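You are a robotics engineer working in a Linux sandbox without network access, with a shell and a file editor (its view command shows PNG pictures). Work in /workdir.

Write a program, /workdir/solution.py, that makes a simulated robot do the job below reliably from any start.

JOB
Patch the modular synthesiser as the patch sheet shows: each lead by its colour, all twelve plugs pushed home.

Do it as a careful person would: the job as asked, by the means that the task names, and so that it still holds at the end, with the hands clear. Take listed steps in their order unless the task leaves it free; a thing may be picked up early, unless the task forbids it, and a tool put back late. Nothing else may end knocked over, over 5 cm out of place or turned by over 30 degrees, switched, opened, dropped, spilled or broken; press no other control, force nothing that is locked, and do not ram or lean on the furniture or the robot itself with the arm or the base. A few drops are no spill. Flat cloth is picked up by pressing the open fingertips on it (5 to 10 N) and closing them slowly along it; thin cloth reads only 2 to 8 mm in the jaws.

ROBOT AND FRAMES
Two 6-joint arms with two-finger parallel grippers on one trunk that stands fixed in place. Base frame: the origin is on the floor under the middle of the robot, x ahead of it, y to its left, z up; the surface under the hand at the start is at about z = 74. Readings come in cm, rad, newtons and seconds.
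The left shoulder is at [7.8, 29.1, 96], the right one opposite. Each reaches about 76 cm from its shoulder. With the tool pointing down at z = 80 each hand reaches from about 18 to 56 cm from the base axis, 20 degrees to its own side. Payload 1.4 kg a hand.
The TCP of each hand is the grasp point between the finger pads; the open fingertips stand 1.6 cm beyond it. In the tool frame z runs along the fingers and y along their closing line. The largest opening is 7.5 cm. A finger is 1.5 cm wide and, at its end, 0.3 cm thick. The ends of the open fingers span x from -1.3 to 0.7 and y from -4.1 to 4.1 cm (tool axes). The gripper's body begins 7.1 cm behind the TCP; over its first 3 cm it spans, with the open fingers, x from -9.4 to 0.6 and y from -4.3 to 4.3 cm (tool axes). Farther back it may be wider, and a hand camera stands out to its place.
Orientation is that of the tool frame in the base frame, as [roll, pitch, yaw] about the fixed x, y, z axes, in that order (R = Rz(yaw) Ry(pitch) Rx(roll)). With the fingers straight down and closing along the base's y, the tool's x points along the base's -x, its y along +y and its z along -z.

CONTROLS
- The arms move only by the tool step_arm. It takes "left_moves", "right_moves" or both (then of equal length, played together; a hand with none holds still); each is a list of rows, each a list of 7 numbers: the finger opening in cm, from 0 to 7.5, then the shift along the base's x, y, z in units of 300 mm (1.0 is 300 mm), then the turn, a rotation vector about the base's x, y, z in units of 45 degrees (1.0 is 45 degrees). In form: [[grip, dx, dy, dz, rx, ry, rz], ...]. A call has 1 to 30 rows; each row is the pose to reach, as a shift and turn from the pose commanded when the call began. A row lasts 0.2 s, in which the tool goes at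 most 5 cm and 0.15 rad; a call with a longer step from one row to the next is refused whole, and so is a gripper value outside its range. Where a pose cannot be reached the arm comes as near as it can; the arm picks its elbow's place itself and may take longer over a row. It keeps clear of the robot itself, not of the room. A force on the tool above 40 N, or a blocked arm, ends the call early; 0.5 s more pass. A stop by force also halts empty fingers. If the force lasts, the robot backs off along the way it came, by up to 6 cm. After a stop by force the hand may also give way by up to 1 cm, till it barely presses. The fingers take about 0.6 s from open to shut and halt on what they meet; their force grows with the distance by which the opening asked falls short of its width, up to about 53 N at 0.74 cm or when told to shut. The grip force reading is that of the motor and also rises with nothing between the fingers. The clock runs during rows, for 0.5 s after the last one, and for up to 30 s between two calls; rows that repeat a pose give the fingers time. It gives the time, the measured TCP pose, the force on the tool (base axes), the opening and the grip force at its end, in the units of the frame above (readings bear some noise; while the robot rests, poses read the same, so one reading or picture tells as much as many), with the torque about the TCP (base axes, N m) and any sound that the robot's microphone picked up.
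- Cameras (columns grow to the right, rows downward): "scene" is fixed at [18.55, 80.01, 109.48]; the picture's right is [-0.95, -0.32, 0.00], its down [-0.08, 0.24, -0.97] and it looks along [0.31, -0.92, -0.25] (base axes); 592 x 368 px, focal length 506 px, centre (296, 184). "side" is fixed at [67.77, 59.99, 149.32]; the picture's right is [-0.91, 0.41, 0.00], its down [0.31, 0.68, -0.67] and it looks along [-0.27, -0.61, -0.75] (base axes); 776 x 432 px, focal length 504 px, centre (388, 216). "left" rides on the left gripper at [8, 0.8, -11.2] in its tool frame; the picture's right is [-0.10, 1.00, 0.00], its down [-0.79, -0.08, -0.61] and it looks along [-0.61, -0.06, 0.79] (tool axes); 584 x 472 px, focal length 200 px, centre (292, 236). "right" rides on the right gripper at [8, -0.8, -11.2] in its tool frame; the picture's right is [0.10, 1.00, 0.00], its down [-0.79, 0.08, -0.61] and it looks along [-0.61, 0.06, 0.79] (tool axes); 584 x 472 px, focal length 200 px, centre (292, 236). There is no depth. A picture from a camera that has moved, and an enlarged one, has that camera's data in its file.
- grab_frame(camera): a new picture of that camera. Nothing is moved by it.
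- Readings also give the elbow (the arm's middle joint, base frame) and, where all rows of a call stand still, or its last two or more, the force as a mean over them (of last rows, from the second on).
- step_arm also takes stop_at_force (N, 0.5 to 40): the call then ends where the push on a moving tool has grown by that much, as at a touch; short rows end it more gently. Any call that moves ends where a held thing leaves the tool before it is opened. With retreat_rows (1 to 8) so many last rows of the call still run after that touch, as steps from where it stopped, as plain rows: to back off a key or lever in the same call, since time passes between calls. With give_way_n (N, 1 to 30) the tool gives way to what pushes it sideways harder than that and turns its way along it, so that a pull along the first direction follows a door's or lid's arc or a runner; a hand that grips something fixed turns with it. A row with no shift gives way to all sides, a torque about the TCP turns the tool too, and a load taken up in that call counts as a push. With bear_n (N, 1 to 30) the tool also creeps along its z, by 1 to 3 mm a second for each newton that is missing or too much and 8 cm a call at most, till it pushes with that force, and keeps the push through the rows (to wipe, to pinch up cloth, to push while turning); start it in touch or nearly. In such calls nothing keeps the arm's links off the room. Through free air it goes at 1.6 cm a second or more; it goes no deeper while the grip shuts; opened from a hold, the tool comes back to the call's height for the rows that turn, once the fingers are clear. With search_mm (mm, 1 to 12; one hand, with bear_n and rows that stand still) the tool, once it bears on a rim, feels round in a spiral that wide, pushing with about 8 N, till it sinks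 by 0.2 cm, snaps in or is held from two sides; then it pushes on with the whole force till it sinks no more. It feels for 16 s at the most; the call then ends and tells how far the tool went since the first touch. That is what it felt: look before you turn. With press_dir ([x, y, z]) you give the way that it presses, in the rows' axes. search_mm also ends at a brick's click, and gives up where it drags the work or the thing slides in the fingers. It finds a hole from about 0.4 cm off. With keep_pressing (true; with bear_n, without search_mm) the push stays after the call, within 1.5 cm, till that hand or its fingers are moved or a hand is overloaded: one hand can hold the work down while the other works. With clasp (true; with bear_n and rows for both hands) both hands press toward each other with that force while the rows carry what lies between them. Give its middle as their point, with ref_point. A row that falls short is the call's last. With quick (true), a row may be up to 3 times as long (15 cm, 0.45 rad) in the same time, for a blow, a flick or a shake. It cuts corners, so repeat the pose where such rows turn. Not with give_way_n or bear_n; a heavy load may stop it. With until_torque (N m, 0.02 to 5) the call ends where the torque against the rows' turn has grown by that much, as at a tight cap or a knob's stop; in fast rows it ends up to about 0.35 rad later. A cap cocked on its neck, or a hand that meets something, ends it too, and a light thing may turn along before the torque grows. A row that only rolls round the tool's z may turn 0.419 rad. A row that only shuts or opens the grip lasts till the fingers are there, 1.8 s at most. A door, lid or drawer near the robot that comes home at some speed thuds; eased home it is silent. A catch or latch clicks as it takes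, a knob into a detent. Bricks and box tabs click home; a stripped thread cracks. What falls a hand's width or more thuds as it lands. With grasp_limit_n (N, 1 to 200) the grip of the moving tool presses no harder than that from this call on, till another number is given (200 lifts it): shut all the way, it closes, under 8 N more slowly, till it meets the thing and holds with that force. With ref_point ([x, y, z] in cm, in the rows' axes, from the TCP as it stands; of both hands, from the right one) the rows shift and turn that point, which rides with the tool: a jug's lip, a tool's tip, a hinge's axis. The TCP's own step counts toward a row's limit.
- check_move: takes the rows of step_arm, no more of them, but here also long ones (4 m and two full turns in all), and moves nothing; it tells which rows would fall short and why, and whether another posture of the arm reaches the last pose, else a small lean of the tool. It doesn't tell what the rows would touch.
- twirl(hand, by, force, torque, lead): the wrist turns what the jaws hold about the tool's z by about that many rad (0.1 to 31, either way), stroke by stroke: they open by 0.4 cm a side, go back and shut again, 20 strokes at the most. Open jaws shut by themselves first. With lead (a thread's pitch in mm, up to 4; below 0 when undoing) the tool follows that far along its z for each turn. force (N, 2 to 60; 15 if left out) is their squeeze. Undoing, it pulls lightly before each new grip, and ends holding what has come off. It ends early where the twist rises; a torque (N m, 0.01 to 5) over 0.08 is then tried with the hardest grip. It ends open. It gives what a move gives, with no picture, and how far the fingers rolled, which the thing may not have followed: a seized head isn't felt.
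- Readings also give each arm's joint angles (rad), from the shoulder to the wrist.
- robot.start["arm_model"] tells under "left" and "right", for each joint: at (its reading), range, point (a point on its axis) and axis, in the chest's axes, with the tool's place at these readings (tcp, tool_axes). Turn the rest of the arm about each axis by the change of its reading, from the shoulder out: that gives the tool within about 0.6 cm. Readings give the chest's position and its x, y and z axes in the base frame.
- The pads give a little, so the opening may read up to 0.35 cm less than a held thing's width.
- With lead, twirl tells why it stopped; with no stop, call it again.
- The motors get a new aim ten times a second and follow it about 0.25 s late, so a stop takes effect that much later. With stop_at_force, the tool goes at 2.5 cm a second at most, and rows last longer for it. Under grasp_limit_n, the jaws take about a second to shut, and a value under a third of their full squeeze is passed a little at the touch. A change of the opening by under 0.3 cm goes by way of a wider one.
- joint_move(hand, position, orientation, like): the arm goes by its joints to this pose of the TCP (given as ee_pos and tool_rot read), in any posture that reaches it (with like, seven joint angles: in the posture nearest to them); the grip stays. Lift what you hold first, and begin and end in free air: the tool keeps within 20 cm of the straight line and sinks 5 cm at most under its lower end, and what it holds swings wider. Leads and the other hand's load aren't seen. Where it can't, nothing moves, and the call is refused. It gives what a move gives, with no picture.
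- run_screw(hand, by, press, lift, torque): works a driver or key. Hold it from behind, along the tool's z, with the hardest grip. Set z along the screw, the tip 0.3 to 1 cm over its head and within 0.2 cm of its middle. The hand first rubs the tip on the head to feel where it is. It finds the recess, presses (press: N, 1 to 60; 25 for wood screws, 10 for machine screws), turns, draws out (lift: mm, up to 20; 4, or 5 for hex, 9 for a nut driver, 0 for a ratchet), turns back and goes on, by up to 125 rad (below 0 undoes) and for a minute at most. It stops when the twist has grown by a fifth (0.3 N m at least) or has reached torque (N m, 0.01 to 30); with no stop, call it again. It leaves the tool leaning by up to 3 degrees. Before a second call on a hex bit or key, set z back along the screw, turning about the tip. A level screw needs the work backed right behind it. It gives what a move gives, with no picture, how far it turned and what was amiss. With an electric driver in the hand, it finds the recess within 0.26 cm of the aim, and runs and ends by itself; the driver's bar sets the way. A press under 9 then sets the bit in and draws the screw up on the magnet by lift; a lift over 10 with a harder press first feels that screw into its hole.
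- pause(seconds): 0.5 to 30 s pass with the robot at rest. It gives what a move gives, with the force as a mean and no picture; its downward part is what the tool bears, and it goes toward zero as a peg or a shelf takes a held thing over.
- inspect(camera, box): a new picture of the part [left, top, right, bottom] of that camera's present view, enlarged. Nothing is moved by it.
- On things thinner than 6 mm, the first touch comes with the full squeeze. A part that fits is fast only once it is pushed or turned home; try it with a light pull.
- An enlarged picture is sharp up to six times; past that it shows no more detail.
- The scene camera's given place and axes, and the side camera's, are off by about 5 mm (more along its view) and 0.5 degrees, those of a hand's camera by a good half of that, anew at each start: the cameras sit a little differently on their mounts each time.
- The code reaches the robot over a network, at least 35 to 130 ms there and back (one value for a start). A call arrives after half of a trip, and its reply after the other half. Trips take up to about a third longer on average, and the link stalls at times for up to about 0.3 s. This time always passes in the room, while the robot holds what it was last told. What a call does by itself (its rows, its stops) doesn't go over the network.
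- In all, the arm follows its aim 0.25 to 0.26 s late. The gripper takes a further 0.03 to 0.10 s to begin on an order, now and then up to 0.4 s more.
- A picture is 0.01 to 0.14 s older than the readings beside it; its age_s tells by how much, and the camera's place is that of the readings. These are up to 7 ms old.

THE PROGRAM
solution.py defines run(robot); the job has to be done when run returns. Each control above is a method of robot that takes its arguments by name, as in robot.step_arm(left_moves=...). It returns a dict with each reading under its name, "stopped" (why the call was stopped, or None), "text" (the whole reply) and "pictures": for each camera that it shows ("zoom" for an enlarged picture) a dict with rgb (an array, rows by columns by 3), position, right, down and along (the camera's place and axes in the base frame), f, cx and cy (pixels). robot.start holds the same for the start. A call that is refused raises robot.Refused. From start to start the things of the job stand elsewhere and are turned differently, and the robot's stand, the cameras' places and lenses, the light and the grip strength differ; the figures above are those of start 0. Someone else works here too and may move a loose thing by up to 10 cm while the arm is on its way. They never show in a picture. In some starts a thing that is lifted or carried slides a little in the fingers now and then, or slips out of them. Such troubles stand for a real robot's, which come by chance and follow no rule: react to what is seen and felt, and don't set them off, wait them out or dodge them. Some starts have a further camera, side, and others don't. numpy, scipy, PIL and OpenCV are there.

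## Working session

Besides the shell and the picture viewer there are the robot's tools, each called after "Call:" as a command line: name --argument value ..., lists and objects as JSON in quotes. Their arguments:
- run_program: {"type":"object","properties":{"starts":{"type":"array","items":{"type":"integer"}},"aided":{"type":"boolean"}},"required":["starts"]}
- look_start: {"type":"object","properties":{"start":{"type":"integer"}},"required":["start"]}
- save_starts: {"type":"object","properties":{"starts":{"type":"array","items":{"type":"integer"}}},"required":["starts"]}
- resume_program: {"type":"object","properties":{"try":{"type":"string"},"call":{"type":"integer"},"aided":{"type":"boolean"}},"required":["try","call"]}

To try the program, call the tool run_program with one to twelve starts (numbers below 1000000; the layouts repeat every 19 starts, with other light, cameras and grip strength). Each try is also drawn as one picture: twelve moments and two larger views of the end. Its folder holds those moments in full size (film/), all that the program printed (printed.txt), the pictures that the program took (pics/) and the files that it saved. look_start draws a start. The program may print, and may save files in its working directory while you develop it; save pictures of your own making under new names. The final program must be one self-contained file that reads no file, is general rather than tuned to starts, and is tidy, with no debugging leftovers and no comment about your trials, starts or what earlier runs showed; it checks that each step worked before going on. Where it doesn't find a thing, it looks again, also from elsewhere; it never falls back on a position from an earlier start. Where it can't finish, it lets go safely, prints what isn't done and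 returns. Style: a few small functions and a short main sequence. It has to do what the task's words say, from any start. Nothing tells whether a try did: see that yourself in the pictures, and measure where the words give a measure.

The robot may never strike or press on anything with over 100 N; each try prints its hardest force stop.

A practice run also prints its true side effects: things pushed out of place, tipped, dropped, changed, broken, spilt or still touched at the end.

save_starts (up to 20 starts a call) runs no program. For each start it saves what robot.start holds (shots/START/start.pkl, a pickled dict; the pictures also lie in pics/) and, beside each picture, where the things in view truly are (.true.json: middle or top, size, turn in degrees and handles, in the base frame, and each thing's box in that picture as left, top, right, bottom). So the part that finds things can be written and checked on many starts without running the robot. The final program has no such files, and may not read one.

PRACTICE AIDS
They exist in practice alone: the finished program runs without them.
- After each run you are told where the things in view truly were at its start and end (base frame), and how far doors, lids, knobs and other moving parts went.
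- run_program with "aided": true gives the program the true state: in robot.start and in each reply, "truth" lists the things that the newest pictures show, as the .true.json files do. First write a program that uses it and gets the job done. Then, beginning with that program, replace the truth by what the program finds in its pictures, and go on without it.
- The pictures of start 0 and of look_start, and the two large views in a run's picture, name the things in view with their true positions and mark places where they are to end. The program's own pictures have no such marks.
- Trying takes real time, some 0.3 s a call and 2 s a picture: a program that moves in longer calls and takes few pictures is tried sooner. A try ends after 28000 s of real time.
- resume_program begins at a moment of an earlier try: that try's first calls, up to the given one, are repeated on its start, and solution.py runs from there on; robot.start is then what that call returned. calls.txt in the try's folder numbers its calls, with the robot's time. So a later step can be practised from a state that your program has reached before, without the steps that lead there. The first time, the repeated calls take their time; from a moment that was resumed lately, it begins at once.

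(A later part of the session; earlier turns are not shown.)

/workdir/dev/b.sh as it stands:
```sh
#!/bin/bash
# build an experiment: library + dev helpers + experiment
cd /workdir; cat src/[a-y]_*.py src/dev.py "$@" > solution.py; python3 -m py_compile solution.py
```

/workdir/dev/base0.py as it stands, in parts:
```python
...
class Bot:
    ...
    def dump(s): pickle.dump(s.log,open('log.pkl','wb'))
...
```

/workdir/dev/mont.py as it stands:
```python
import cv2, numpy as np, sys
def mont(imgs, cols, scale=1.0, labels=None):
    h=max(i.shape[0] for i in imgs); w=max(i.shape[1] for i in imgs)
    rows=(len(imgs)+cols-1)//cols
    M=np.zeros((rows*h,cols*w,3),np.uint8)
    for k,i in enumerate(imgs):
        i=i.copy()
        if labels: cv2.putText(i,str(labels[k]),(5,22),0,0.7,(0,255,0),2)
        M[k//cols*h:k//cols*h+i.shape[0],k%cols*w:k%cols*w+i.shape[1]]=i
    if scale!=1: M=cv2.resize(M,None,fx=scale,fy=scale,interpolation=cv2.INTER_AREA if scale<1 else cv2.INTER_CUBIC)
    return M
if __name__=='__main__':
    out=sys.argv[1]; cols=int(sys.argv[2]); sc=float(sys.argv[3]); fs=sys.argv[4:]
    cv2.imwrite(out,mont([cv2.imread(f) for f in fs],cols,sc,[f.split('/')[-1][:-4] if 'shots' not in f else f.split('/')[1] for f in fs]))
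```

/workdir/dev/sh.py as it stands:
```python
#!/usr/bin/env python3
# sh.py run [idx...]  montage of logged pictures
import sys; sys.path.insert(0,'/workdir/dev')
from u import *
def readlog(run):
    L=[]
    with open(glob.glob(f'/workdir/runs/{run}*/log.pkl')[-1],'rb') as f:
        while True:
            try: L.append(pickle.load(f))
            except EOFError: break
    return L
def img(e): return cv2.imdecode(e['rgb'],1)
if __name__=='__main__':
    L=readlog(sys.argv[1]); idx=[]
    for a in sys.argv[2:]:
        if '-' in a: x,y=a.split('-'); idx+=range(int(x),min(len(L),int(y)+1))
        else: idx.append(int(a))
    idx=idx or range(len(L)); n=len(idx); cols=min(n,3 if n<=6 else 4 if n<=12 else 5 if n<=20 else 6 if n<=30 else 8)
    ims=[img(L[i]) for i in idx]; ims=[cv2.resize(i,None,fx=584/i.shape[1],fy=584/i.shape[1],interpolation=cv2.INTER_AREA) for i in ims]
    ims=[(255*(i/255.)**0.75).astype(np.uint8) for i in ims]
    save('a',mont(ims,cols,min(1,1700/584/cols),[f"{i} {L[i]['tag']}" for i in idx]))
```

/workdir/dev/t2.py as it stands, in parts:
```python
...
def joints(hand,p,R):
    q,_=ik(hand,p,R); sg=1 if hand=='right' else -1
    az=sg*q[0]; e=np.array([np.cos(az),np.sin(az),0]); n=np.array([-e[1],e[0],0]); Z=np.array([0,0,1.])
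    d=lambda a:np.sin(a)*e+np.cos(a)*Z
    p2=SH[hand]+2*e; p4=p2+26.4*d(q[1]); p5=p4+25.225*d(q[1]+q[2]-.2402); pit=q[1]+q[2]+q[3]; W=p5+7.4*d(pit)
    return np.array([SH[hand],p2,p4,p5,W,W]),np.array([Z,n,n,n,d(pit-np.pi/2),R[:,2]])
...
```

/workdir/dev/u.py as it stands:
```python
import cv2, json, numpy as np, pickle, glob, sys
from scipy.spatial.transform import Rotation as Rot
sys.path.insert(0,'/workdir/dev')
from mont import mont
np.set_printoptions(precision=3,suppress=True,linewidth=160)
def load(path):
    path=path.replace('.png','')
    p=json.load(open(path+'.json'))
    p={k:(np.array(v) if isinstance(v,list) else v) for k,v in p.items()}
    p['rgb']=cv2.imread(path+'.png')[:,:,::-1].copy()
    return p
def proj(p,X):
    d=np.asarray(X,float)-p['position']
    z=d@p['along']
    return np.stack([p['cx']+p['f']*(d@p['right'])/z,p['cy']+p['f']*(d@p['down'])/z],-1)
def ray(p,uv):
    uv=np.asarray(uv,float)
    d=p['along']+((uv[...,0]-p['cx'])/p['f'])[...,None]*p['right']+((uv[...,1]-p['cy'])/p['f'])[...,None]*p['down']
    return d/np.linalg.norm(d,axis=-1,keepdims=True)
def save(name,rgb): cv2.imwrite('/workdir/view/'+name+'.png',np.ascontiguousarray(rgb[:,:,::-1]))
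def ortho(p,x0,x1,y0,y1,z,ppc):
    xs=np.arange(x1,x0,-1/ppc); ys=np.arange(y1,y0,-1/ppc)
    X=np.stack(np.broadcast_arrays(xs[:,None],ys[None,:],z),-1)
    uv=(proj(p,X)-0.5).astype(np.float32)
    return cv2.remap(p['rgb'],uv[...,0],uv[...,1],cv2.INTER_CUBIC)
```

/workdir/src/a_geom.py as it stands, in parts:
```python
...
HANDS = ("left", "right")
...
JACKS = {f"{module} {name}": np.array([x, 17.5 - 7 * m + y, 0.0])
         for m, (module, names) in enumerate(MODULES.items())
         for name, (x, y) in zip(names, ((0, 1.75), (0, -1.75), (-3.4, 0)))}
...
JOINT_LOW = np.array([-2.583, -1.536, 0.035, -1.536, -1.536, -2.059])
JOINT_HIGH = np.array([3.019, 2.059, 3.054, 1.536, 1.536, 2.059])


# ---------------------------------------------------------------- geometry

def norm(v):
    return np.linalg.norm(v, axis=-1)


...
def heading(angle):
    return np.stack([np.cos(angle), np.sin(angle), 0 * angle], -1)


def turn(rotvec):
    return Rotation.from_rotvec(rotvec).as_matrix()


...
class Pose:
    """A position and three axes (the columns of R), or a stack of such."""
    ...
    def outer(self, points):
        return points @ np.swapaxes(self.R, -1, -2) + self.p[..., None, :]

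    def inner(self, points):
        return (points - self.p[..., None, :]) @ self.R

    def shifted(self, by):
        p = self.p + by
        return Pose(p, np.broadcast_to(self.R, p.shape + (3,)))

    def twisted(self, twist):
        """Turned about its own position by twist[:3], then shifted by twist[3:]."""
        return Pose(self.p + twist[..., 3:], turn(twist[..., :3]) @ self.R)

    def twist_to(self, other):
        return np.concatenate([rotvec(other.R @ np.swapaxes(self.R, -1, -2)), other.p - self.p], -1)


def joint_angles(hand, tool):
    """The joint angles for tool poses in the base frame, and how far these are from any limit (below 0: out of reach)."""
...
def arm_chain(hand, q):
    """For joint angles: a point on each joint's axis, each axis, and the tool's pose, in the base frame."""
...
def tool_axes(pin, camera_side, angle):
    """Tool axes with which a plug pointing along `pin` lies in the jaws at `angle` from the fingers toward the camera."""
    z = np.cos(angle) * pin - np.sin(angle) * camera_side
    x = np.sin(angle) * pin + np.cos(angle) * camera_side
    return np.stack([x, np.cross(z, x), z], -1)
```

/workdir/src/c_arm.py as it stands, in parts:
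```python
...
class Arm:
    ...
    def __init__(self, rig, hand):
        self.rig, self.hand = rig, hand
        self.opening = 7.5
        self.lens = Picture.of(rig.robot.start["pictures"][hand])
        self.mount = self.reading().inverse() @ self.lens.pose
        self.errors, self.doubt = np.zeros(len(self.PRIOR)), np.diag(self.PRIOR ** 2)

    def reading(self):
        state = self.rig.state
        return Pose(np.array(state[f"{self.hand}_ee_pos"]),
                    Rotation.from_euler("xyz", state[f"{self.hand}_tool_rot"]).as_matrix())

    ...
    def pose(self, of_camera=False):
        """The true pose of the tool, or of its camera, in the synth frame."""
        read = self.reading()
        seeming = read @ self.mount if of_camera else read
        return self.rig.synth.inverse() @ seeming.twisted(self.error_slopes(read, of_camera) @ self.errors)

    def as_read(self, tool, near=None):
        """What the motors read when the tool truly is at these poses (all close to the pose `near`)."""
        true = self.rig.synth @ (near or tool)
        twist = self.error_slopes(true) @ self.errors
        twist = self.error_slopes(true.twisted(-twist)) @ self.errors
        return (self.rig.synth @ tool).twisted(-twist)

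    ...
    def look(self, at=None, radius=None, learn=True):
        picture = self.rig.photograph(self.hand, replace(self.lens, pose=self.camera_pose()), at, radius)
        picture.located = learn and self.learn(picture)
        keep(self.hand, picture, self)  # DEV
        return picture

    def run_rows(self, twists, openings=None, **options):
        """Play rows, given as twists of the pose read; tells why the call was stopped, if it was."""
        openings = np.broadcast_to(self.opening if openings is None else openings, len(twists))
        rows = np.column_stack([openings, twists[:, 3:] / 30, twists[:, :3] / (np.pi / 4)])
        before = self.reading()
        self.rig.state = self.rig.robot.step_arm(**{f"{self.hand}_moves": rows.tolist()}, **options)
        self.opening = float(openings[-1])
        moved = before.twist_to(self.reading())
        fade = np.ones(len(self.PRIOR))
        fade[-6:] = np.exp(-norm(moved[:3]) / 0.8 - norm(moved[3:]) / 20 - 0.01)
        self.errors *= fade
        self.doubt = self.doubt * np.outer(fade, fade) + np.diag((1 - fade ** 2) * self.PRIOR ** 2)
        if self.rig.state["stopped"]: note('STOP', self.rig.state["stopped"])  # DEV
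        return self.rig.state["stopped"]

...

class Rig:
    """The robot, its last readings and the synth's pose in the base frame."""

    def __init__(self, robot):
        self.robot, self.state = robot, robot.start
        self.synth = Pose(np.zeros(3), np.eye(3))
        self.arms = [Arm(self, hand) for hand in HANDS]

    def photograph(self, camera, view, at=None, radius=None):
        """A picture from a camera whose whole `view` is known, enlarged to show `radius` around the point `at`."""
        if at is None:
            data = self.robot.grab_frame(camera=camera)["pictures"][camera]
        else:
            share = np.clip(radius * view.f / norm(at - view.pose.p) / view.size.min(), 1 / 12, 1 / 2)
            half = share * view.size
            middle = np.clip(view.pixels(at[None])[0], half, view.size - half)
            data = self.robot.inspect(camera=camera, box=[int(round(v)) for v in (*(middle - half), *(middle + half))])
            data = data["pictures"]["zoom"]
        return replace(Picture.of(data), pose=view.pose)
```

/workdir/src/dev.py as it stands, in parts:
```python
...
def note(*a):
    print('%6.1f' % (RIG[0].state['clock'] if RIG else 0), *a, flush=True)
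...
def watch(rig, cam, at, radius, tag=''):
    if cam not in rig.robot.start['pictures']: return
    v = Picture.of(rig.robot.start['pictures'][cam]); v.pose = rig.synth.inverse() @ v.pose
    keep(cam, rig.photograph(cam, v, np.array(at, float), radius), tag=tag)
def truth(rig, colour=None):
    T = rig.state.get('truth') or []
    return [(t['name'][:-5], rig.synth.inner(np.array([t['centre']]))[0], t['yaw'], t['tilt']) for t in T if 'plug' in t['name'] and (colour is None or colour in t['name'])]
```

View /workdir/view/a.png

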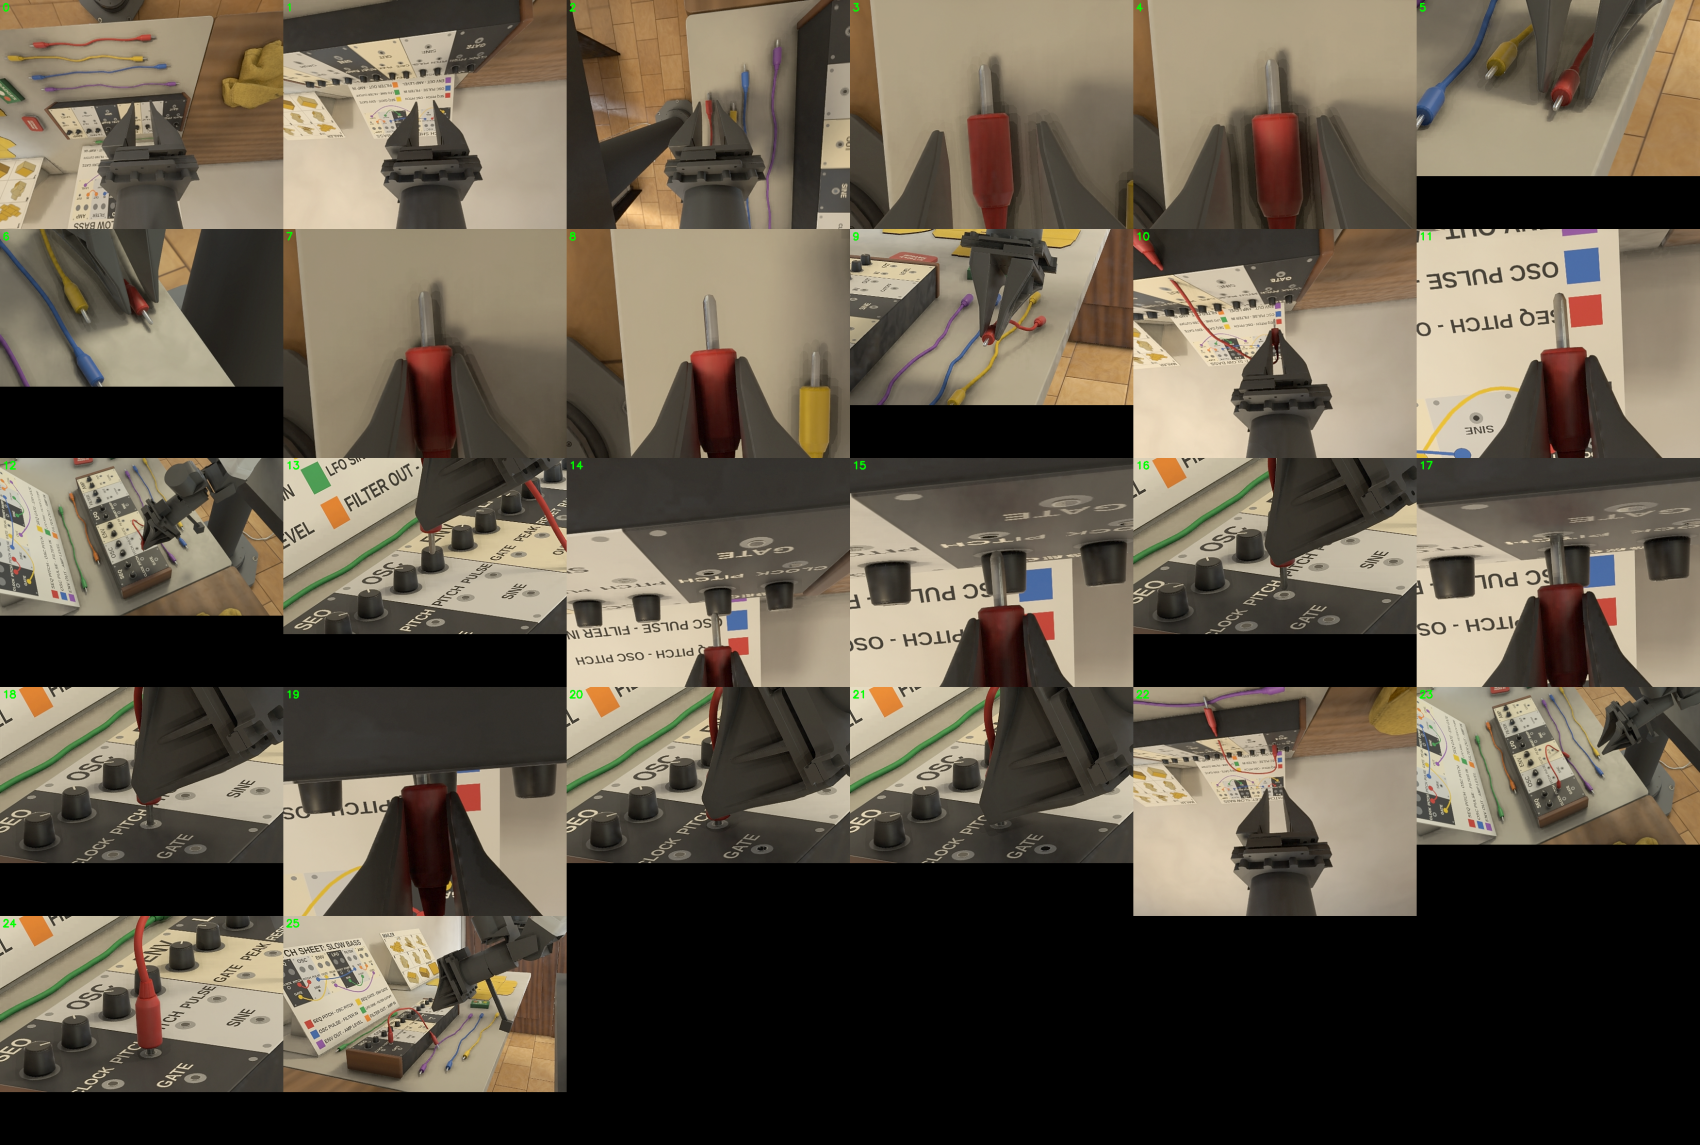

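```bash
cd /workdir; cat dev/e5.py; python3 - <<'E'
import pickle
d=pickle.load(open('runs/008_start0/d.pkl','rb')); print(type(d),len(d)); print(d[0] if isinstance(d,list) else d.keys())
E
cut -c1-220 runs/007_start0/printed.txt | tail -75
```

```text
def run(robot):
    rig=Rig(robot); RIG.append(rig); r=np.radians; D=[]
    rng=np.random.default_rng(1)
    for A in rig.arms:
        h=A.hand; sg=1 if h=='left' else -1; cmd=A.reading()
        def go(q,tag,hold=0,speed=.13):
            nonlocal cmd
            q0=joint_angles(h,cmd)[0]; goal=arm_chain(h,q)[2]; t=cmd.twist_to(goal)
            n=int(max(1,np.ceil(max(norm(t[3:])/3,norm(t[:3])/speed))))
            path=arm_chain(h,q0+(q-q0)*np.minimum(np.arange(1,n+1+hold)/n,1)[:,None])[2]
            s=A.run_rows(cmd.twist_to(path),1.2); cmd=A.reading() if s else goal
            D.append(dict(h=h,tag=tag,qc=q,q=joint_angles(h,A.reading())[0],qr=rig.state[h+'_joint angles'],F=rig.state.get(h+'_mean force',rig.state[h+'_ft_force']),M=rig.state[h+'_moment'],t=rig.state['clock']))
        q0=joint_angles(h,cmd)[0]
        for P,R in [((52,28*sg,95),tool_axes(-Z,-X,r(60))),((38,32*sg,92),tool_axes(-X,Z,r(90)))]:
            q=joint_angles(h,Pose(np.array(P,float),R))[0]; go(q,'big')
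            for k in range(5): go(q+rng.normal(0,.06,6),'mid')
            go(q,'mid'); 
            s=np.array([1,1,-1,1,1,1.])
            for k in [1,2,3,4,5,4,3,2,1,0,-1,-2,-3,-4]: go(q+k*.005*s,'small')
            go(q-4*.005*s,'wait',3)
        go(q0,'big')
    pickle.dump(D,open('d.pkl','wb'))
<class 'list'> 90
{'h': 'left', 'tag': 'big', 'qc': array([-0.05910618,  0.11203041,  2.16808051, -0.18495868,  0.05117999,
       -0.02957892]), 'q': array([-0.06503734,  0.12460392,  2.15374095, -0.16920501,  0.04462805,
       -0.03414624]), 'qr': [0.065, 0.124, 0.0, 2.154, -0.169, 1.614, 0.033], 'F': [0.7, 0.0, 0.5], 'M': [-0.02, 0.01, 0.0], 't': 2.4}
  35.2 push d [ 0.33 -0.1   1.36] rot [-0.2 -0.8 -0.1] F [-1.35, -0.02, 4.83] M [-0.04, -0.03, 0.0] w 1.07 []
  36.4 push d [ 0.33 -0.07  1.34] rot [-0.2 -0.8 -0.1] F [-0.44, -0.08, 4.84] M [0.0, 0.0, -0.03] w 1.07 []
  37.5 push d [ 0.32 -0.06  1.32] rot [-0.2 -0.8 -0.1] F [-0.47, -0.34, 5.44] M [0.01, -0.02, -0.01] w 1.07 []
  38.7 push d [ 0.3  -0.01  1.3 ] rot [-0.2 -0.8 -0.1] F [-0.44, -0.73, 5.95] M [-0.01, -0.06, -0.02] w 1.07 []
  39.9 push d [ 0.29 -0.02  1.27] rot [-0.1 -0.8  0. ] F [-0.84, -0.04, 7.04] M [-0.04, -0.02, -0.03] w 1.07 []
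  39.9 pic 6 scene 
  39.9 [('red', array([ 0.64, 15.89,  2.4 ]), 10.0, 1)]
  39.9 pic 7 left 
  41.3 pull d [0.11 0.01 1.36] rot [-0. -0.  0.] F [1.65, -1.07, 3.29] M [-0.01, -0.11, -0.04] w 1.07 []
  42.5 pull d [-0.28  0.04  1.38] rot [ 0.2  1.2 -0. ] F [2.25, -0.68, 2.45] M [-0.01, -0.14, -0.04] w 1.07 []
  43.6 pull d [-0.53  0.09  1.44] rot [0.3 1.6 0.1] F [2.13, -0.55, 1.94] M [-0.06, -0.09, -0.03] w 1.07 []
  44.8 pull d [-0.58  0.05  1.49] rot [0.4 1.6 0.1] F [1.99, -0.16, 1.15] M [0.0, -0.08, -0.05] w 1.07 []
  46.0 pull d [-0.59  0.15  1.5 ] rot [0.3 1.4 0.2] F [1.52, -0.39, 0.82] M [0.02, -0.05, -0.03] w 1.07 []
  47.1 pull d [-0.56  0.26  1.53] rot [0.4 1.4 0.2] F [1.34, -0.9, 0.29] M [-0.02, 0.0, -0.01] w 1.07 []
  48.3 pull d [-0.57  0.16  1.57] rot [0.3 1.3 0.2] F [-0.46, 0.04, -0.08] M [-0.07, -0.02, -0.04] w 1.07 []
  49.5 pull d [-0.53  0.14  1.59] rot [0.4 1.4 0.1] F [-0.05, -0.05, -0.31] M [-0.02, 0.03, 0.0] w 1.07 []
  50.7 pull d [-0.35  0.11  1.76] rot [ 0.1  1.  -0.2] F [-0.23, -0.06, -0.85] M [0.01, 0.02, -0.01] w 1.07 []
  51.9 pull d [ 0.01 -0.01  2.12] rot [ 0.   0.2 -0.1] F [0.02, -0.02, -1.43] M [0.0, -0.02, -0.02] w 1.07 []
  51.9 pic 8 left 
  51.9 OFFSET (0.25, 0)
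  54.4 settle [-0.26  0.01 -0.29] [0.14 0.57 0.06]
  54.4 pic 9 scene 
  54.4 [('red', array([ 0.64, 15.79,  3.2 ]), 9.0, 0)]
  55.7 push d [0.39 0.02 2.09] rot [-0.1 -0.3  0.1] F [-0.21, -0.4, 0.95] M [0.0, 0.0, 0.03] w 1.07 []
  56.9 push d [0.28 0.01 1.68] rot [ 0.   0.2 -0.1] F [0.0, 0.28, 0.8] M [-0.02, 0.0, -0.01] w 1.07 []
  58.0 push d [0.28 0.02 1.5 ] rot [0.  0.1 0. ] F [-0.19, 0.27, 1.5] M [0.0, -0.01, 0.0] w 1.07 []
  59.2 push d [ 0.5  -0.05  1.46] rot [-0.1 -0.8 -0.1] F [-0.3, 0.28, 2.66] M [0.01, 0.05, -0.02] w 1.07 []
  60.4 push d [ 0.53 -0.1   1.46] rot [-0.2 -1.  -0. ] F [0.28, 0.01, 1.82] M [0.02, 0.01, -0.02] w 1.07 []
  61.6 push d [ 0.51 -0.08  1.44] rot [-0.2 -1.1 -0. ] F [-0.54, -0.17, 2.27] M [-0.03, -0.02, 0.03] w 1.07 []
  62.8 push d [0.51 0.02 1.42] rot [-0.2 -1.   0.1] F [-1.23, -0.22, 2.44] M [0.0, -0.04, 0.01] w 1.07 []
  63.9 push d [ 0.49 -0.08  1.39] rot [-0.2 -1.  -0. ] F [-0.9, 0.16, 3.46] M [-0.02, -0.03, 0.02] w 1.07 []
  65.1 push d [ 0.55 -0.09  1.36] rot [-0.1 -0.6  0.1] F [-2.63, 0.6, 5.29] M [-0.02, -0.01, 0.0] w 1.07 []
  66.3 push d [ 0.55 -0.03  1.37] rot [-0.1 -0.6  0.1] F [-1.17, -0.32, 5.27] M [0.0, -0.01, 0.01] w 1.07 []
  67.5 push d [ 0.54 -0.04  1.35] rot [-0.1 -0.6  0.1] F [-0.87, 0.01, 5.22] M [-0.04, -0.05, -0.02] w 1.07 []
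  68.6 push d [ 0.53 -0.05  1.32] rot [-0.2 -0.7 -0. ] F [-1.09, 0.07, 5.62] M [-0.02, 0.02, -0.01] w 1.07 []
  68.6 pic 10 scene 
  68.6 [('red', array([ 0.84, 15.89,  2.4 ]), 9.0, 1)]
  68.6 pic 11 left 
  70.0 pull d [0.41 0.01 1.4 ] rot [-0.1 -0.3  0.1] F [2.22, -0.6, 2.81] M [-0.02, -0.14, 0.02] w 1.07 []
  71.2 pull d [0.   0.11 1.44] rot [0.2 1.1 0.2] F [2.51, -0.34, 1.6] M [-0.03, -0.08, 0.0] w 1.07 []
  72.4 pull d [-0.19  0.04  1.47] rot [0.4 1.6 0. ] F [2.01, -1.03, 1.26] M [-0.05, -0.1, -0.02] w 1.07 []
  73.5 pull d [-0.34  0.16  1.51] rot [0.4 1.6 0.1] F [1.81, -0.94, 0.48] M [-0.08, -0.05, 0.0] w 1.07 []
  74.7 pull d [-0.36  0.09  1.52] rot [ 0.3  1.4 -0.1] F [1.21, -0.13, 0.31] M [0.01, 0.0, 0.04] w 1.07 []
  75.9 pull d [-0.34  0.13  1.54] rot [0.3 1.4 0. ] F [-0.47, -0.36, 0.34] M [-0.03, -0.05, 0.0] w 1.07 []
  77.1 pull d [-0.31  0.18  1.62] rot [0.3 1.2 0.1] F [0.52, 0.0, -0.16] M [0.0, 0.0, -0.01] w 1.07 []
  78.2 pull d [0.06 0.03 1.93] rot [ 0.1  0.7 -0.1] F [-0.35, 0.07, -0.65] M [-0.01, 0.04, -0.04] w 1.07 []
  78.2 pic 12 left 
  78.2 OFFSET (0, -0.25)
  80.7 settle [0.03 0.   0.01] [-0.28  0.08 -0.14]
  80.7 pic 13 scene 
  80.7 [('red', array([ 0.24, 15.8 ,  2.9 ]), 10.0, 0)]
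  82.0 push d [ 0.06 -0.26  2.1 ] rot [ 0.2 -0.5  0.1] F [0.26, 0.08, 0.82] M [0.02, 0.01, -0.01] w 1.07 []
  83.1 push d [ 0.03 -0.3   1.82] rot [ 0.  -0.4  0.2] F [0.04, 0.21, 0.92] M [0.0, 0.02, 0.02] w 1.07 []
  84.3 push d [-0.01 -0.37  1.5 ] rot [-0.2 -0.  -0.2] F [-1.27, 0.31, 1.76] M [0.01, 0.03, -0.01] w 1.07 []
  85.5 push d [ 0.13 -0.31  1.47] rot [-0.3 -0.5 -0.1] F [-0.86, -0.45, 1.57] M [-0.01, 0.03, -0.01] w 1.07 []
  86.7 push d [ 0.24 -0.34  1.45] rot [-0.4 -0.9 -0.1] F [-2.11, 0.63, 2.64] M [0.01, 0.04, -0.02] w 1.07 []
  87.8 push d [ 0.27 -0.36  1.43] rot [-0.3 -0.9  0. ] F [-1.89, 0.24, 2.69] M [0.04, 0.01, -0.01] w 1.07 []
  89.0 push d [ 0.28 -0.31  1.41] rot [-0.3 -0.9  0. ] F [-1.44, 0.11, 3.44] M [-0.03, 0.03, -0.04] w 1.07 []
  90.2 push d [ 0.31 -0.28  1.37] rot [-0.3 -0.8  0.1] F [-2.09, 0.04, 4.2] M [-0.02, 0.02, -0.02] w 1.07 []
  91.4 push d [ 0.28 -0.41  1.37] rot [-0.2 -0.8  0.1] F [-1.84, 0.46, 4.33] M [-0.03, 0.04, -0.01] w 1.07 []
  92.6 push d [ 0.28 -0.28  1.35] rot [-0.2 -0.8 -0. ] F [-1.23, -0.32, 4.87] M [-0.04, 0.03, -0.02] w 1.07 []
  93.8 push d [ 0.27 -0.35  1.33] rot [-0.2 -0.6 -0. ] F [-3.14, -0.02, 6.22] M [-0.02, 0.03, -0.05] w 1.07 []
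  94.9 push d [ 0.26 -0.35  1.31] rot [ 0.  -0.6 -0.1] F [-2.19, 0.05, 6.71] M [-0.03, 0.03, -0.01] w 1.07 []
  94.9 pic 14 scene 
  94.9 [('red', array([ 0.64, 15.49,  2.4 ]), 9.0, 1)]
  94.9 pic 15 left 
  96.3 pull d [ 0.25 -0.3   1.41] rot [ 0.  -0.6 -0.1] F [2.3, -0.32, 2.15] M [-0.04, -0.12, -0.07] w 1.07 []
  97.5 pull d [-0.36 -0.13  1.39] rot [0.5 1.4 0.1] F [3.56, -0.34, 0.18] M [-0.01, -0.18, -0.03] w 1.07 []
  98.7 pull d [-0.47 -0.06  1.47] rot [0.4 1.5 0. ] F [2.1, -0.68, 0.5] M [-0.02, -0.07, 0.0] w 1.07 []
  99.8 pull d [-0.58 -0.1   1.53] rot [0.5 1.8 0.1] F [1.43, -0.36, 0.63] M [-0.04, -0.05, -0.01] w 1.07 []
 101.0 pull d [-0.55 -0.03  1.56] rot [0.4 1.6 0. ] F [1.11, -0.68, -0.48] M [0.0, -0.02, 0.02] w 1.07 []
 102.2 pull d [-0.55 -0.06  1.58] rot [0.4 1.5 0.1] F [0.44, 0.13, -0.16] M [0.01, -0.04, 0.01] w 1.07 []
 103.4 pull d [-0.45 -0.11  1.7 ] rot [ 0.3  1.1 -0. ] F [-0.07, -0.33, -0.59] M [0.01, 0.02, -0.03] w 1.07 []
 104.5 pull d [-0.15 -0.19  2.05] rot [ 0.1  0.1 -0. ] F [-0.16, 0.11, -0.63] M [0.01, 0.03, -0.02] w 1.07 []
 104.5 pic 16 left 
```

```bash
cd /workdir; cat > dev/t4.py <<'E'
import pickle,glob,numpy as np
exec(open('src/a_geom.py').read())
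np.set_printoptions(precision=3,suppress=True,linewidth=170)
for h in HANDS:
    A=[];B=[]
    for f in glob.glob('runs/008*/d.pkl'):
        for d in pickle.load(open(f,'rb')):
            if d['h']!=h: continue
            pts,ax,T=arm_chain(h,d['q']); J=np.hstack([ax,np.cross(ax,T.p-pts)/100])
            tau=J@np.r_[d['M'],d['F']]; A.append(d['qc']-d['q']); B.append(tau)
    A=np.array(A);B=np.array(B)
    for j in range(6):
        k=np.polyfit(A[:,j],B[:,j],1); print(h,j,k,np.corrcoef(A[:,j],B[:,j])[0,1].round(2),B[:,j].std().round(3))
E
python3 dev/t4.py
```

```text
left 0 [-13.671  -0.   ] -0.31 0.208
left 1 [1.883 0.036] 0.1 0.225
left 2 [-35.872  -0.044] -0.65 0.485
left 3 [13.655 -0.01 ] 0.36 0.307
left 4 [-4.784  0.005] -0.36 0.096
left 5 [-2.874  0.001] -0.51 0.039
right 0 [-18.887  -0.002] -0.35 0.23
right 1 [4.472 0.048] 0.18 0.261
right 2 [-37.876  -0.07 ] -0.7 0.508
right 3 [13.669 -0.043] 0.34 0.293
right 4 [-5.916  0.011] -0.36 0.102
right 5 [-3.322 -0.   ] -0.49 0.041
```

```bash
cd /workdir; python3 - <<'E'
s=open('src/c_arm.py').read()
a=s.index('    def run_rows('); b=s.index('class Rig:')
new='''    def joints(self):
        return joint_angles(self.hand, self.reading())[0]

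    def joints_for(self, tool, near=None):
        return joint_angles(self.hand, self.as_read(tool, near))[0]

    def play(self, rows, openings=None, **options):
        """Play rows of joint angles; tells why the call was stopped, if it was."""
        twists = arm_chain(self.hand, self.aim)[2].twist_to(arm_chain(self.hand, np.array(rows))[2])
        openings = np.broadcast_to(self.opening if openings is None else openings, len(rows))
        moves = np.column_stack([openings, twists[:, 3:] / 30, twists[:, :3] / (np.pi / 4)])
        before = self.reading()
        self.rig.state = self.rig.robot.step_arm(**{f"{self.hand}_moves": moves.tolist()}, **options)
        stopped = self.rig.state["stopped"]
        self.opening, self.aim = float(openings[-1]), self.joints() if stopped else rows[-1]
        moved = before.twist_to(self.reading())
        fade = np.ones(len(self.PRIOR))
        fade[-6:] = np.exp(-norm(moved[:3]) / 0.8 - norm(moved[3:]) / 20 - 0.01)
        self.errors *= fade
        self.doubt = self.doubt * np.outer(fade, fade) + np.diag((1 - fade ** 2) * self.PRIOR ** 2)
        if stopped: note('STOP', stopped)  # DEV
        return stopped

    def follow(self, path, speed=3.0, force=0 * Z, **options):
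        """Go through joint angles at `speed` cm a row at most, aiming ahead by the joints' friction and for a force."""
        path = np.vstack([self.joints(), path])
        moves = np.diff(path, axis=0)
        ahead = [self.aim - path[0]]
        for move in moves:
            ahead.append(ahead[-1] + (SLACK * np.sign(move) - ahead[-1]) * (abs(move) > 0.0015))
        if force.any():
            points, axes, tool = arm_chain(self.hand, path[-1])
            ahead[-1] = SLACK * np.sign(moves[-1]) * (abs(moves[-1]) > 0.0015) + np.cross(axes, tool.p - points) @ self.rig.synth.R @ force / STIFFNESS
        path += ahead
        fine = np.vstack([np.linspace(a, b, 8, endpoint=False) for a, b in zip(path, path[1:])] + [path[-1]])
        tools = arm_chain(self.hand, fine)[2]
        steps = tools[:-1].twist_to(tools[1:])
        times = np.r_[0, np.cumsum(np.maximum(norm(steps[:, :3]) / 0.135, norm(steps[:, 3:]) / speed) + 1e-6)]
        ticks = np.linspace(0, times[-1], int(np.ceil(times[-1])) + 1)[1:]
        rows = np.column_stack([np.interp(ticks, times, angles) for angles in fine.T])
        for first in range(0, len(rows), 20):
            stopped = self.play(rows[first:first + 20], **options)
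            if stopped:
                return stopped
        return None

    def move(self, goal, speed=3.0, **options):
        """Go straight to a pose."""
        start = self.pose()
        twist = start.twist_to(goal)
        shares = np.linspace(0, 1, 2 + int(norm(twist[3:]) / 2 + norm(twist[:3]) / 0.15))[1:]
        return self.follow([self.joints_for(start.twisted(share * twist)) for share in shares], speed, **options)

    def settle(self, goal, tolerance=0.1, tries=4):
        """Go to a nearby pose and correct until the tool rests within `tolerance` of it."""
        for _ in range(tries):
            miss = self.pose().twist_to(goal)
            if norm(miss[3:]) < tolerance and norm(miss[:3]) < 0.015:
                break
            self.move(goal, 1.5)
            note('settle', self.pose().twist_to(goal)[3:], np.degrees(self.pose().twist_to(goal)[:3]))  # DEV

    def set_opening(self, opening, **options):
        self.play([self.aim] * 2, opening, **options)
        return self.rig.state[f"{self.hand}_gripper_width"]


'''
s=s[:a]+new+s[b:]
s=s.replace('''        self.opening = 7.5
''','''        self.opening, self.aim = 7.5, self.joints()
''')
open('src/c_arm.py','w').write(s)
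s=open('src/a_geom.py').read()
s=s.replace('''JOINT_HIGH = np.array([3.019, 2.059, 3.054, 1.536, 1.536, 2.059])
''','''JOINT_HIGH = np.array([3.019, 2.059, 3.054, 1.536, 1.536, 2.059])
SLACK = np.array([0.005, 0.013, 0.0115, 0.0075, 0.0075, 0.0075])  # rad by which friction keeps each joint behind its aim
STIFFNESS = np.array([8000, 8000, 8000, 1000, 1000, 1000])  # N cm / rad
''')
open('src/a_geom.py','w').write(s)
E
cat > dev/e6.py <<'E'
D=[]
def st(arm,tag,I=None):
    s=arm.rig.state; h=arm.hand
    t=I.twist_to(arm.pose()); F=s.get(h+'_mean force',s[h+'_ft_force'])
    D.append(dict(h=h,tag=tag,qc=arm.aim,q=arm.joints(),F=F,M=s[h+'_moment']))
    note(tag,'d',t[3:],'rot',np.degrees(t[:3]).round(1),'F',F,'M',s[h+'_moment'],[ (k,v) for k,v in s.items() if not k.startswith(('left_','right_','chest','clock','text','pictures','truth','stopped','left j','right j'))])
def run(robot):
    rig=Rig(robot); RIG.append(rig); rig.synth=Pose(np.array([54.05,8.0,79.]),turn(0.012*Z)); L,Rr=rig.arms; r=np.radians
    L.set_opening(2.4)
    L.move(Pose(np.array([-12,7,14.]),tool_axes(-X,Z,r(90)))); L.look()
    L.move(Pose(np.array([-4,10,10.]),tool_axes(-Z,-X,r(55)))); L.look()
    phi=r(60); c=rig.synth.inner(np.array([[33.0,17.6,74.6]]))[0]; d=heading(r(90.3)); F=c+1.0*d
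    d_t=np.array([np.sin(phi),0,np.cos(phi)]); u_t=np.array([np.cos(phi),0,-np.sin(phi)])
    F_t=np.array([.7,0,1.6])+.4*d_t-.1*u_t
    R=tool_axes(d,Z,phi); G=Pose(F-R@F_t,R)
    L.move(G.shifted(12*Z)); L.move(G.shifted(3*Z)); L.look(); L.settle(G.shifted(2*Z),tries=2)
    L.settle(G,tries=2)
    L.set_opening(0)
    L.move(G.shifted(10*Z))
    J=JACKS['SEQ PITCH']; R=tool_axes(-Z,-X,phi); I=Pose(J-R@F_t,R)
    L.move(I.shifted(9*Z-3*X)); L.move(I.shifted(6*Z)); L.look(); L.look(L.pose().outer(F_t[None])[0],2.5,False)
    L.settle(I.shifted(2.5*Z)); watch(rig,'scene',J+Z,2); c=truth(rig,'red')[0][1]; note(truth(rig,'red')[:1])
    off=(c-L.pose().outer(F_t[None])[0])*[1,1,0]; note('off',off); I=I.shifted(-off)
    L.settle(I.shifted(1.7*Z),.06); watch(rig,'scene',J+Z,2); note(truth(rig,'red')[:1]); st(L,'hover',I)
    for z in (1.3,1.0,.7,.4): L.move(I.shifted(z*Z),.5); st(L,'down',I)
    watch(rig,'scene',J+Z,2); note(truth(rig,'red')[:1])
    def push(f):
        z=(L.pose().p-I.p)[2]; q=L.joints_for(I.shifted(z*Z)); pts,ax,T=arm_chain('left',q)
        qc=q+np.cross(ax,T.p-pts)@(-f*Z)/STIFFNESS
        L.play(np.vstack([np.linspace(L.aim,qc,4)[1:],qc,qc])); st(L,'push %d'%f,I)
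    for f in (3,6,9,12,15,18,22,26):
        push(f)
        if rig.state['left_mean force'][2]>28: break
    watch(rig,'scene',J+Z,2); note(truth(rig,'red')[:1]); L.look(J+Z,2.5,False)
    for f in (15,6,0,-3,-6,-9,-12,-15,-18):
        push(f)
        if (L.pose().p-I.p)[2]>1.0: break
    watch(rig,'scene',J+Z,2); note(truth(rig,'red')[:1])
    pickle.dump(D,open('d.pkl','wb'))
E
dev/b.sh dev/e6.py
```

```text
(no output)
```

Call:
run_program --starts '[0]' --aided true

```text
start 0: the program crashed; ended at 41 s after 37 calls; force stops 0; side effects: sy red a is still touched; picture: runs/009_start0/film.png
truly, at the start (base frame, cm): red patch lead middle [33.1, 4.4, 74.3]; red plug middle [33.0, 17.6, 74.6], turned 1.0 degrees; red plug middle [33.1, -8.8, 74.6], turned 180.0 degrees; yellow patch lead middle [36.3, -0.7, 74.3]; yellow plug middle [37.4, 15.4, 74.6], turned 176.0 degrees; yellow plug middle [35.4, -16.9, 74.6], turned -3.0 degrees; blue patch lead middle [39.9, 3.8, 74.3]; blue plug middle [39.6, 22.0, 74.6], turned -179.0 degrees; blue plug middle [40.4, -14.4, 74.6], turned 2.0 degrees; green patch lead middle [70.3, 8.0, 74.3]; green plug middle [70.2, 22.2, 74.6], turned 0.0 degrees; green plug middle [70.2, -6.2, 74.6], turned 180.0 degrees; purple patch lead middle [44.5, 6.1, 74.3]; purple plug middle [44.9, 25.3, 74.6], turned 177.0 degrees; purple plug middle [44.1, -13.0, 74.6], turned 0.0 degrees; orange patch lead middle [65.2, 2.6, 74.3]
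truly, at the end (base frame, cm): red patch lead middle [52.4, 16.9, 83.4]; red plug middle [53.9, 23.7, 80.0], turned 7.0 degrees; red plug middle [46.1, 13.4, 76.0], turned 148.0 degrees; yellow patch lead middle [36.6, -0.7, 74.3]; yellow plug middle [37.4, 15.5, 74.6], turned 177.0 degrees; yellow plug middle [35.3, -16.9, 74.6], turned 6.0 degrees; blue patch lead middle [40.7, 3.9, 74.3]; blue plug middle [39.7, 21.9, 74.6], turned -170.0 degrees; blue plug middle [40.4, -14.3, 74.6], turned 1.0 degrees; green patch lead middle [70.3, 8.0, 74.3]; green plug middle [70.2, 22.2, 74.6], turned 0.0 degrees; green plug middle [70.2, -6.2, 74.6], turned 180.0 degrees; purple patch lead middle [44.7, 6.1, 74.3]; purple plug middle [44.9, 25.3, 74.6], turned 179.0 degrees; purple plug middle [44.0, -13.0, 74.6], turned 3.0 degrees; orange patch lead middle [65.2, 2.6, 74.3]
22 -0.12  0.1 ] [-0.28 -0.24 -0.24]
  28.4 settle [-0.02 -0.01  0.04] [ 0.1  -0.08 -0.06]
  28.4 pic 6 scene 
  28.4 [('red', array([ 0.04, 15.9 ,  2.4 ]), 7.0, 0)]
  28.4 hover d [0.02 0.01 1.66] rot [-0.1  0.1  0.1] F [-0.3, 0.6, 1.3] M [-0.01, -0.01, -0.01] []
  29.6 down d [ 0.07 -0.08  1.51] rot [-0.  -0.7 -0.1] F [-1.5, 0.6, 1.0] M [-0.02, -0.01, 0.0] []
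  30.6 down d [0.12 0.15 1.4 ] rot [-0.2 -0.6  0.1] F [-6.2, -0.3, 5.4] M [0.01, 0.12, 0.03] []
  31.4 down d [ 0.09 -0.04  1.4 ] rot [-0.1 -0.7 -0. ] F [-8.2, 0.6, 7.6] M [0.03, 0.19, 0.02] []
  32.1 down d [ 0.1  -0.02  1.36] rot [-0.  -0.7  0.1] F [-10.0, 1.1, 9.7] M [0.04, 0.26, -0.01] []
  32.1 pic 7 scene 
  32.1 [('red', array([ 0.14, 15.8 ,  2.3 ]), 7.0, 1)]
  33.8 push 3 d [-0.05  0.05  1.28] rot [ 0. -0.  0.] F [1.78, -0.49, 1.06] M [-0.02, -0.09, 0.05] []
  35.4 push 6 d [-0.13  0.    1.15] rot [-0.   0.1 -0. ] F [3.06, -0.07, 2.87] M [0.03, -0.16, -0.01] []
  37.0 push 9 d [-0.19 -0.07  0.6 ] rot [ 0.   0.6 -0.1] F [5.14, -0.57, 3.8] M [0.03, -0.22, -0.01] []
  39.1 STOP stopped in row 5 (left hand): the arm was blocked; the commanded pose is now the measured one
  39.1 push 12 d [-0.02  0.01  0.51] rot [0.1 0.2 0.1] F [2.41, -0.35, 8.87] M [-0.02, -0.1, 0.01] [('stops so far', 1)]
  41.1 STOP stopped in row 5 (left hand): the arm was blocked; the commanded pose is now the measured one
  41.1 push 15 d [-0.    0.05  0.23] rot [0.  0.2 0. ] F [2.42, -0.55, 11.77] M [0.02, -0.06, -0.02] [('heard', 'snap'), ('stops so far', 2)]
Traceback (most recent call last):
  File "solution.py", line 491, in run
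    push(f)
    ~~~~^^^
  File "solution.py", line 489, in push
    L.play(np.vstack([np.linspace(L.aim,qc,4)[1:],qc,qc])); st(L,'push %d'%f,I)
    ~~~~~~^^^^^^^^^^^^^^^^^^^^^^^^^^^^^^^^^^^^^^^^^^^^^^^^
  File "solution.py", line 365, in play
    self.rig.state = self.rig.robot.step_arm(**{f"{self.hand}_moves": moves.tolist()}, **options)
                     ~~~~~~~~~~~~~~~~~~~~~~~^^^^^^^^^^^^^^^^^^^^^^^^^^^^^^^^^^^^^^^^^^^^^^^^^^^^^
Refused: row 1 steps farther than a row can; nothing moved
```

```bash
cd /workdir; cut -c1-200 runs/009_start0/printed.txt | head -40; python3 dev/sh.py 009; cat runs/009_start0/calls.txt | tail -8 | cut -c1-300
```

```text
   2.8 panel 285 504 161 236 doubt 17.0 [1.68 2.65 1.92] [ 0.7  -0.34  0.55]
   2.8 pic 0 left 
   5.7 panel 291 431 103 189 doubt 6.4 [-0.09  0.99 -0.9 ] [-0.13 -0.02 -0.45]
   5.7 pic 1 left 
  11.5 panel 86 111 19 55 doubt 6.3 [0.16 0.37 0.62] [0.45 0.18 0.15]
  11.5 pic 2 left 
  12.5 settle [-0.1   0.19 -0.02] [0.55 0.43 0.07]
  13.3 settle [-0.11 -0.08 -0.02] [ 0.16  0.07 -0.15]
  14.3 settle [-0.06  0.03 -0.38] [ 0.05  0.19 -0.01]
  15.1 settle [-0.05  0.11 -0.39] [-0.01  0.09  0.11]
  22.4 panel 178 315 70 150 doubt 2.9 [0.06 0.08 0.03] [0.12 0.05 0.02]
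  22.4 pic 3 left 
  22.4 pic 4 left 
  24.2 settle [ 0.26 -0.11  0.26] [-0.12 -0.84 -0.  ]
  24.9 settle [0.07 0.05 0.12] [-0.19 -0.25 -0.21]
  25.7 settle [-0.11 -0.06 -0.05] [-0.07  0.13  0.18]
  26.5 settle [ 0.23 -0.    0.19] [-0.24 -0.37  0.04]
  26.5 pic 5 scene 
  26.5 [('red', array([-0.06, 16.  ,  3.  ]), 7.0, 1)]
  26.5 off [0.18 0.24 0.  ]
  27.6 settle [ 0.22 -0.12  0.1 ] [-0.28 -0.24 -0.24]
  28.4 settle [-0.02 -0.01  0.04] [ 0.1  -0.08 -0.06]
  28.4 pic 6 scene 
  28.4 [('red', array([ 0.04, 15.9 ,  2.4 ]), 7.0, 0)]
  28.4 hover d [0.02 0.01 1.66] rot [-0.1  0.1  0.1] F [-0.3, 0.6, 1.3] M [-0.01, -0.01, -0.01] []
  29.6 down d [ 0.07 -0.08  1.51] rot [-0.  -0.7 -0.1] F [-1.5, 0.6, 1.0] M [-0.02, -0.01, 0.0] []
  30.6 down d [0.12 0.15 1.4 ] rot [-0.2 -0.6  0.1] F [-6.2, -0.3, 5.4] M [0.01, 0.12, 0.03] []
  31.4 down d [ 0.09 -0.04  1.4 ] rot [-0.1 -0.7 -0. ] F [-8.2, 0.6, 7.6] M [0.03, 0.19, 0.02] []
  32.1 down d [ 0.1  -0.02  1.36] rot [-0.  -0.7  0.1] F [-10.0, 1.1, 9.7] M [0.04, 0.26, -0.01] []
  32.1 pic 7 scene 
  32.1 [('red', array([ 0.14, 15.8 ,  2.3 ]), 7.0, 1)]
  33.8 push 3 d [-0.05  0.05  1.28] rot [ 0. -0.  0.] F [1.78, -0.49, 1.06] M [-0.02, -0.09, 0.05] []
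  35.4 push 6 d [-0.13  0.    1.15] rot [-0.   0.1 -0. ] F [3.06, -0.07, 2.87] M [0.03, -0.16, -0.01] []
  37.0 push 9 d [-0.19 -0.07  0.6 ] rot [ 0.   0.6 -0.1] F [5.14, -0.57, 3.8] M [0.03, -0.22, -0.01] []
  39.1 STOP stopped in row 5 (left hand): the arm was blocked; the commanded pose is now the measured one
  39.1 push 12 d [-0.02  0.01  0.51] rot [0.1 0.2 0.1] F [2.41, -0.35, 8.87] M [-0.02, -0.1, 0.01] [('stops so far', 1)]
  41.1 STOP stopped in row 5 (left hand): the arm was blocked; the commanded pose is now the measured one
  41.1 push 15 d [-0.    0.05  0.23] rot [0.  0.2 0. ] F [2.42, -0.55, 11.77] M [0.02, -0.06, -0.02] [('heard', 'snap'), ('stops so far', 2)]
Traceback (most recent call last):
29 31.4 s step_arm
30 32.1 s step_arm
31 32.2 s inspect
32 33.8 s step_arm
33 35.4 s step_arm
34 37.0 s step_arm
35 39.1 s step_arm
36 41.1 s step_arm
```

View /workdir/view/a.png

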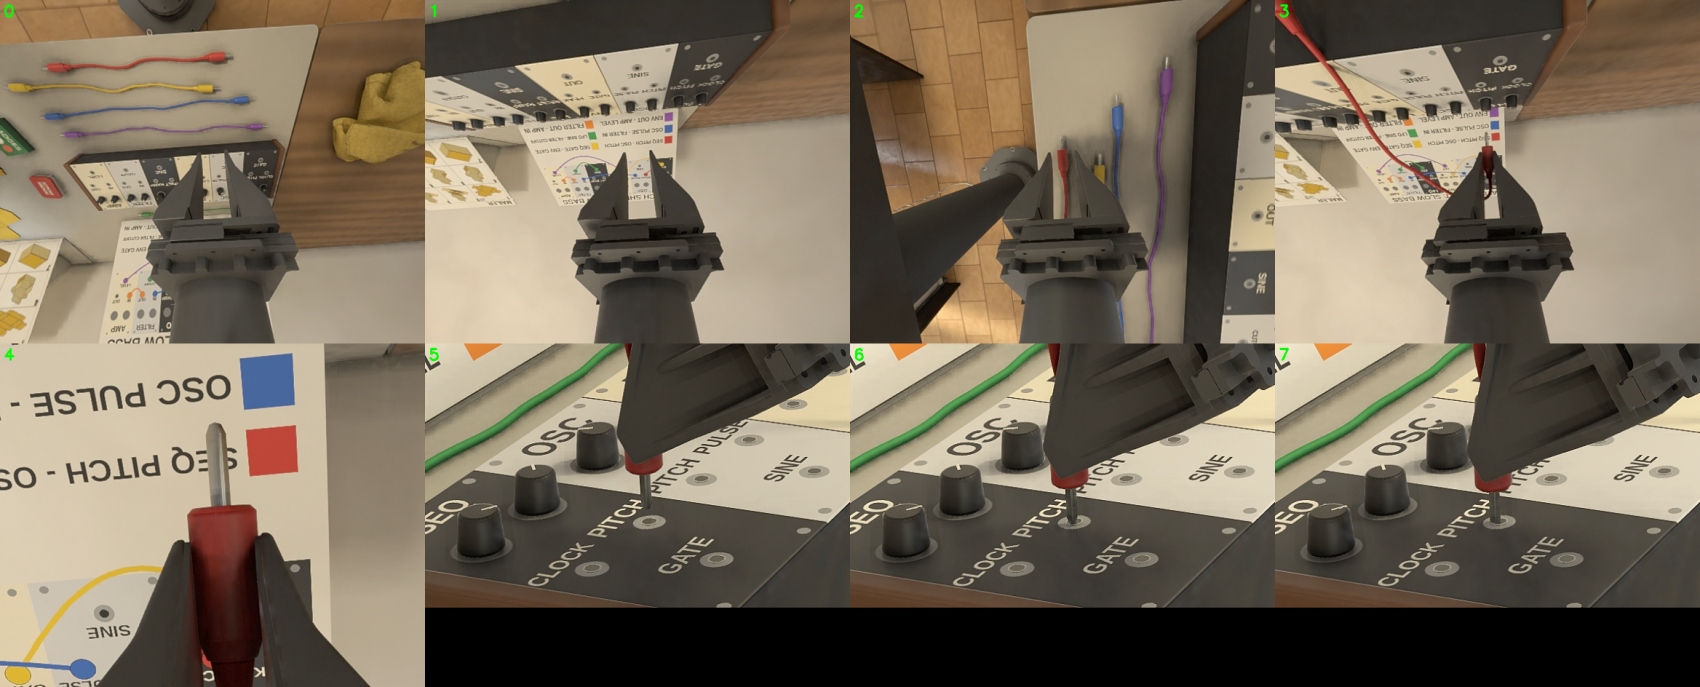

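```bash
cd /workdir; python3 - <<'E'
import sys; sys.path.insert(0,'dev')
from u import *
ims=[cv2.resize(load(f'shots/{i}/pics/000_scene.png')['rgb'],(592,368)) for i in range(19)]
save('a',mont(ims,5,0.66,[str(i) for i in range(19)]))
ims=[cv2.resize(load(f'shots/{i}/pics/000_left.png')['rgb'],(584,472)) for i in range(19)]
save('b',mont(ims,5,0.62,[str(i) for i in range(19)]))
E
cat shots/0/pics/000_scene.true.json | head -c 900
```

```text
{"time_s": 0.0, "things": [{"name": "red patch lead", "centre": [33.1, 4.4, 74.3], "corners": [[33.1, -6.6, 74.6], [33.1, -6.6, 74.6], [33.0, 15.4, 74.6], [33.0, 15.4, 74.6]], "top_z": 74.6, "box": [344, 253, 373, 307]}, {"name": "red plug", "centre": [33.0, 17.6, 74.6], "size": [1.2, 1.2, 4.8], "yaw": 1.0, "tilt": 90, "foot_top_z": [73.9, 75.3], "box": [336, 306, 347, 324]}, {"name": "red plug", "centre": [33.1, -8.8, 74.6], "size": [1.2, 1.2, 4.8], "yaw": 180.0, "tilt": 90, "foot_top_z": [73.9, 75.3], "box": [370, 245, 378, 255]}, {"name": "yellow patch lead", "centre": [36.3, -0.7, 74.3], "corners": [[35.5, -14.7, 74.6], [37.3, 13.2, 74.6], [37.3, 13.2, 74.6], [35.5, -14.7, 74.6]], "top_z": 74.6, "box": [322, 237, 368, 297]}, {"name": "yellow plug", "centre": [37.4, 15.4, 74.6], "size": [1.2, 1.2, 4.8], "yaw": 176.0, "tilt": 90, "foot_top_z": [73.9, 75.3], "box": [309, 295, 323, 312]}
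```

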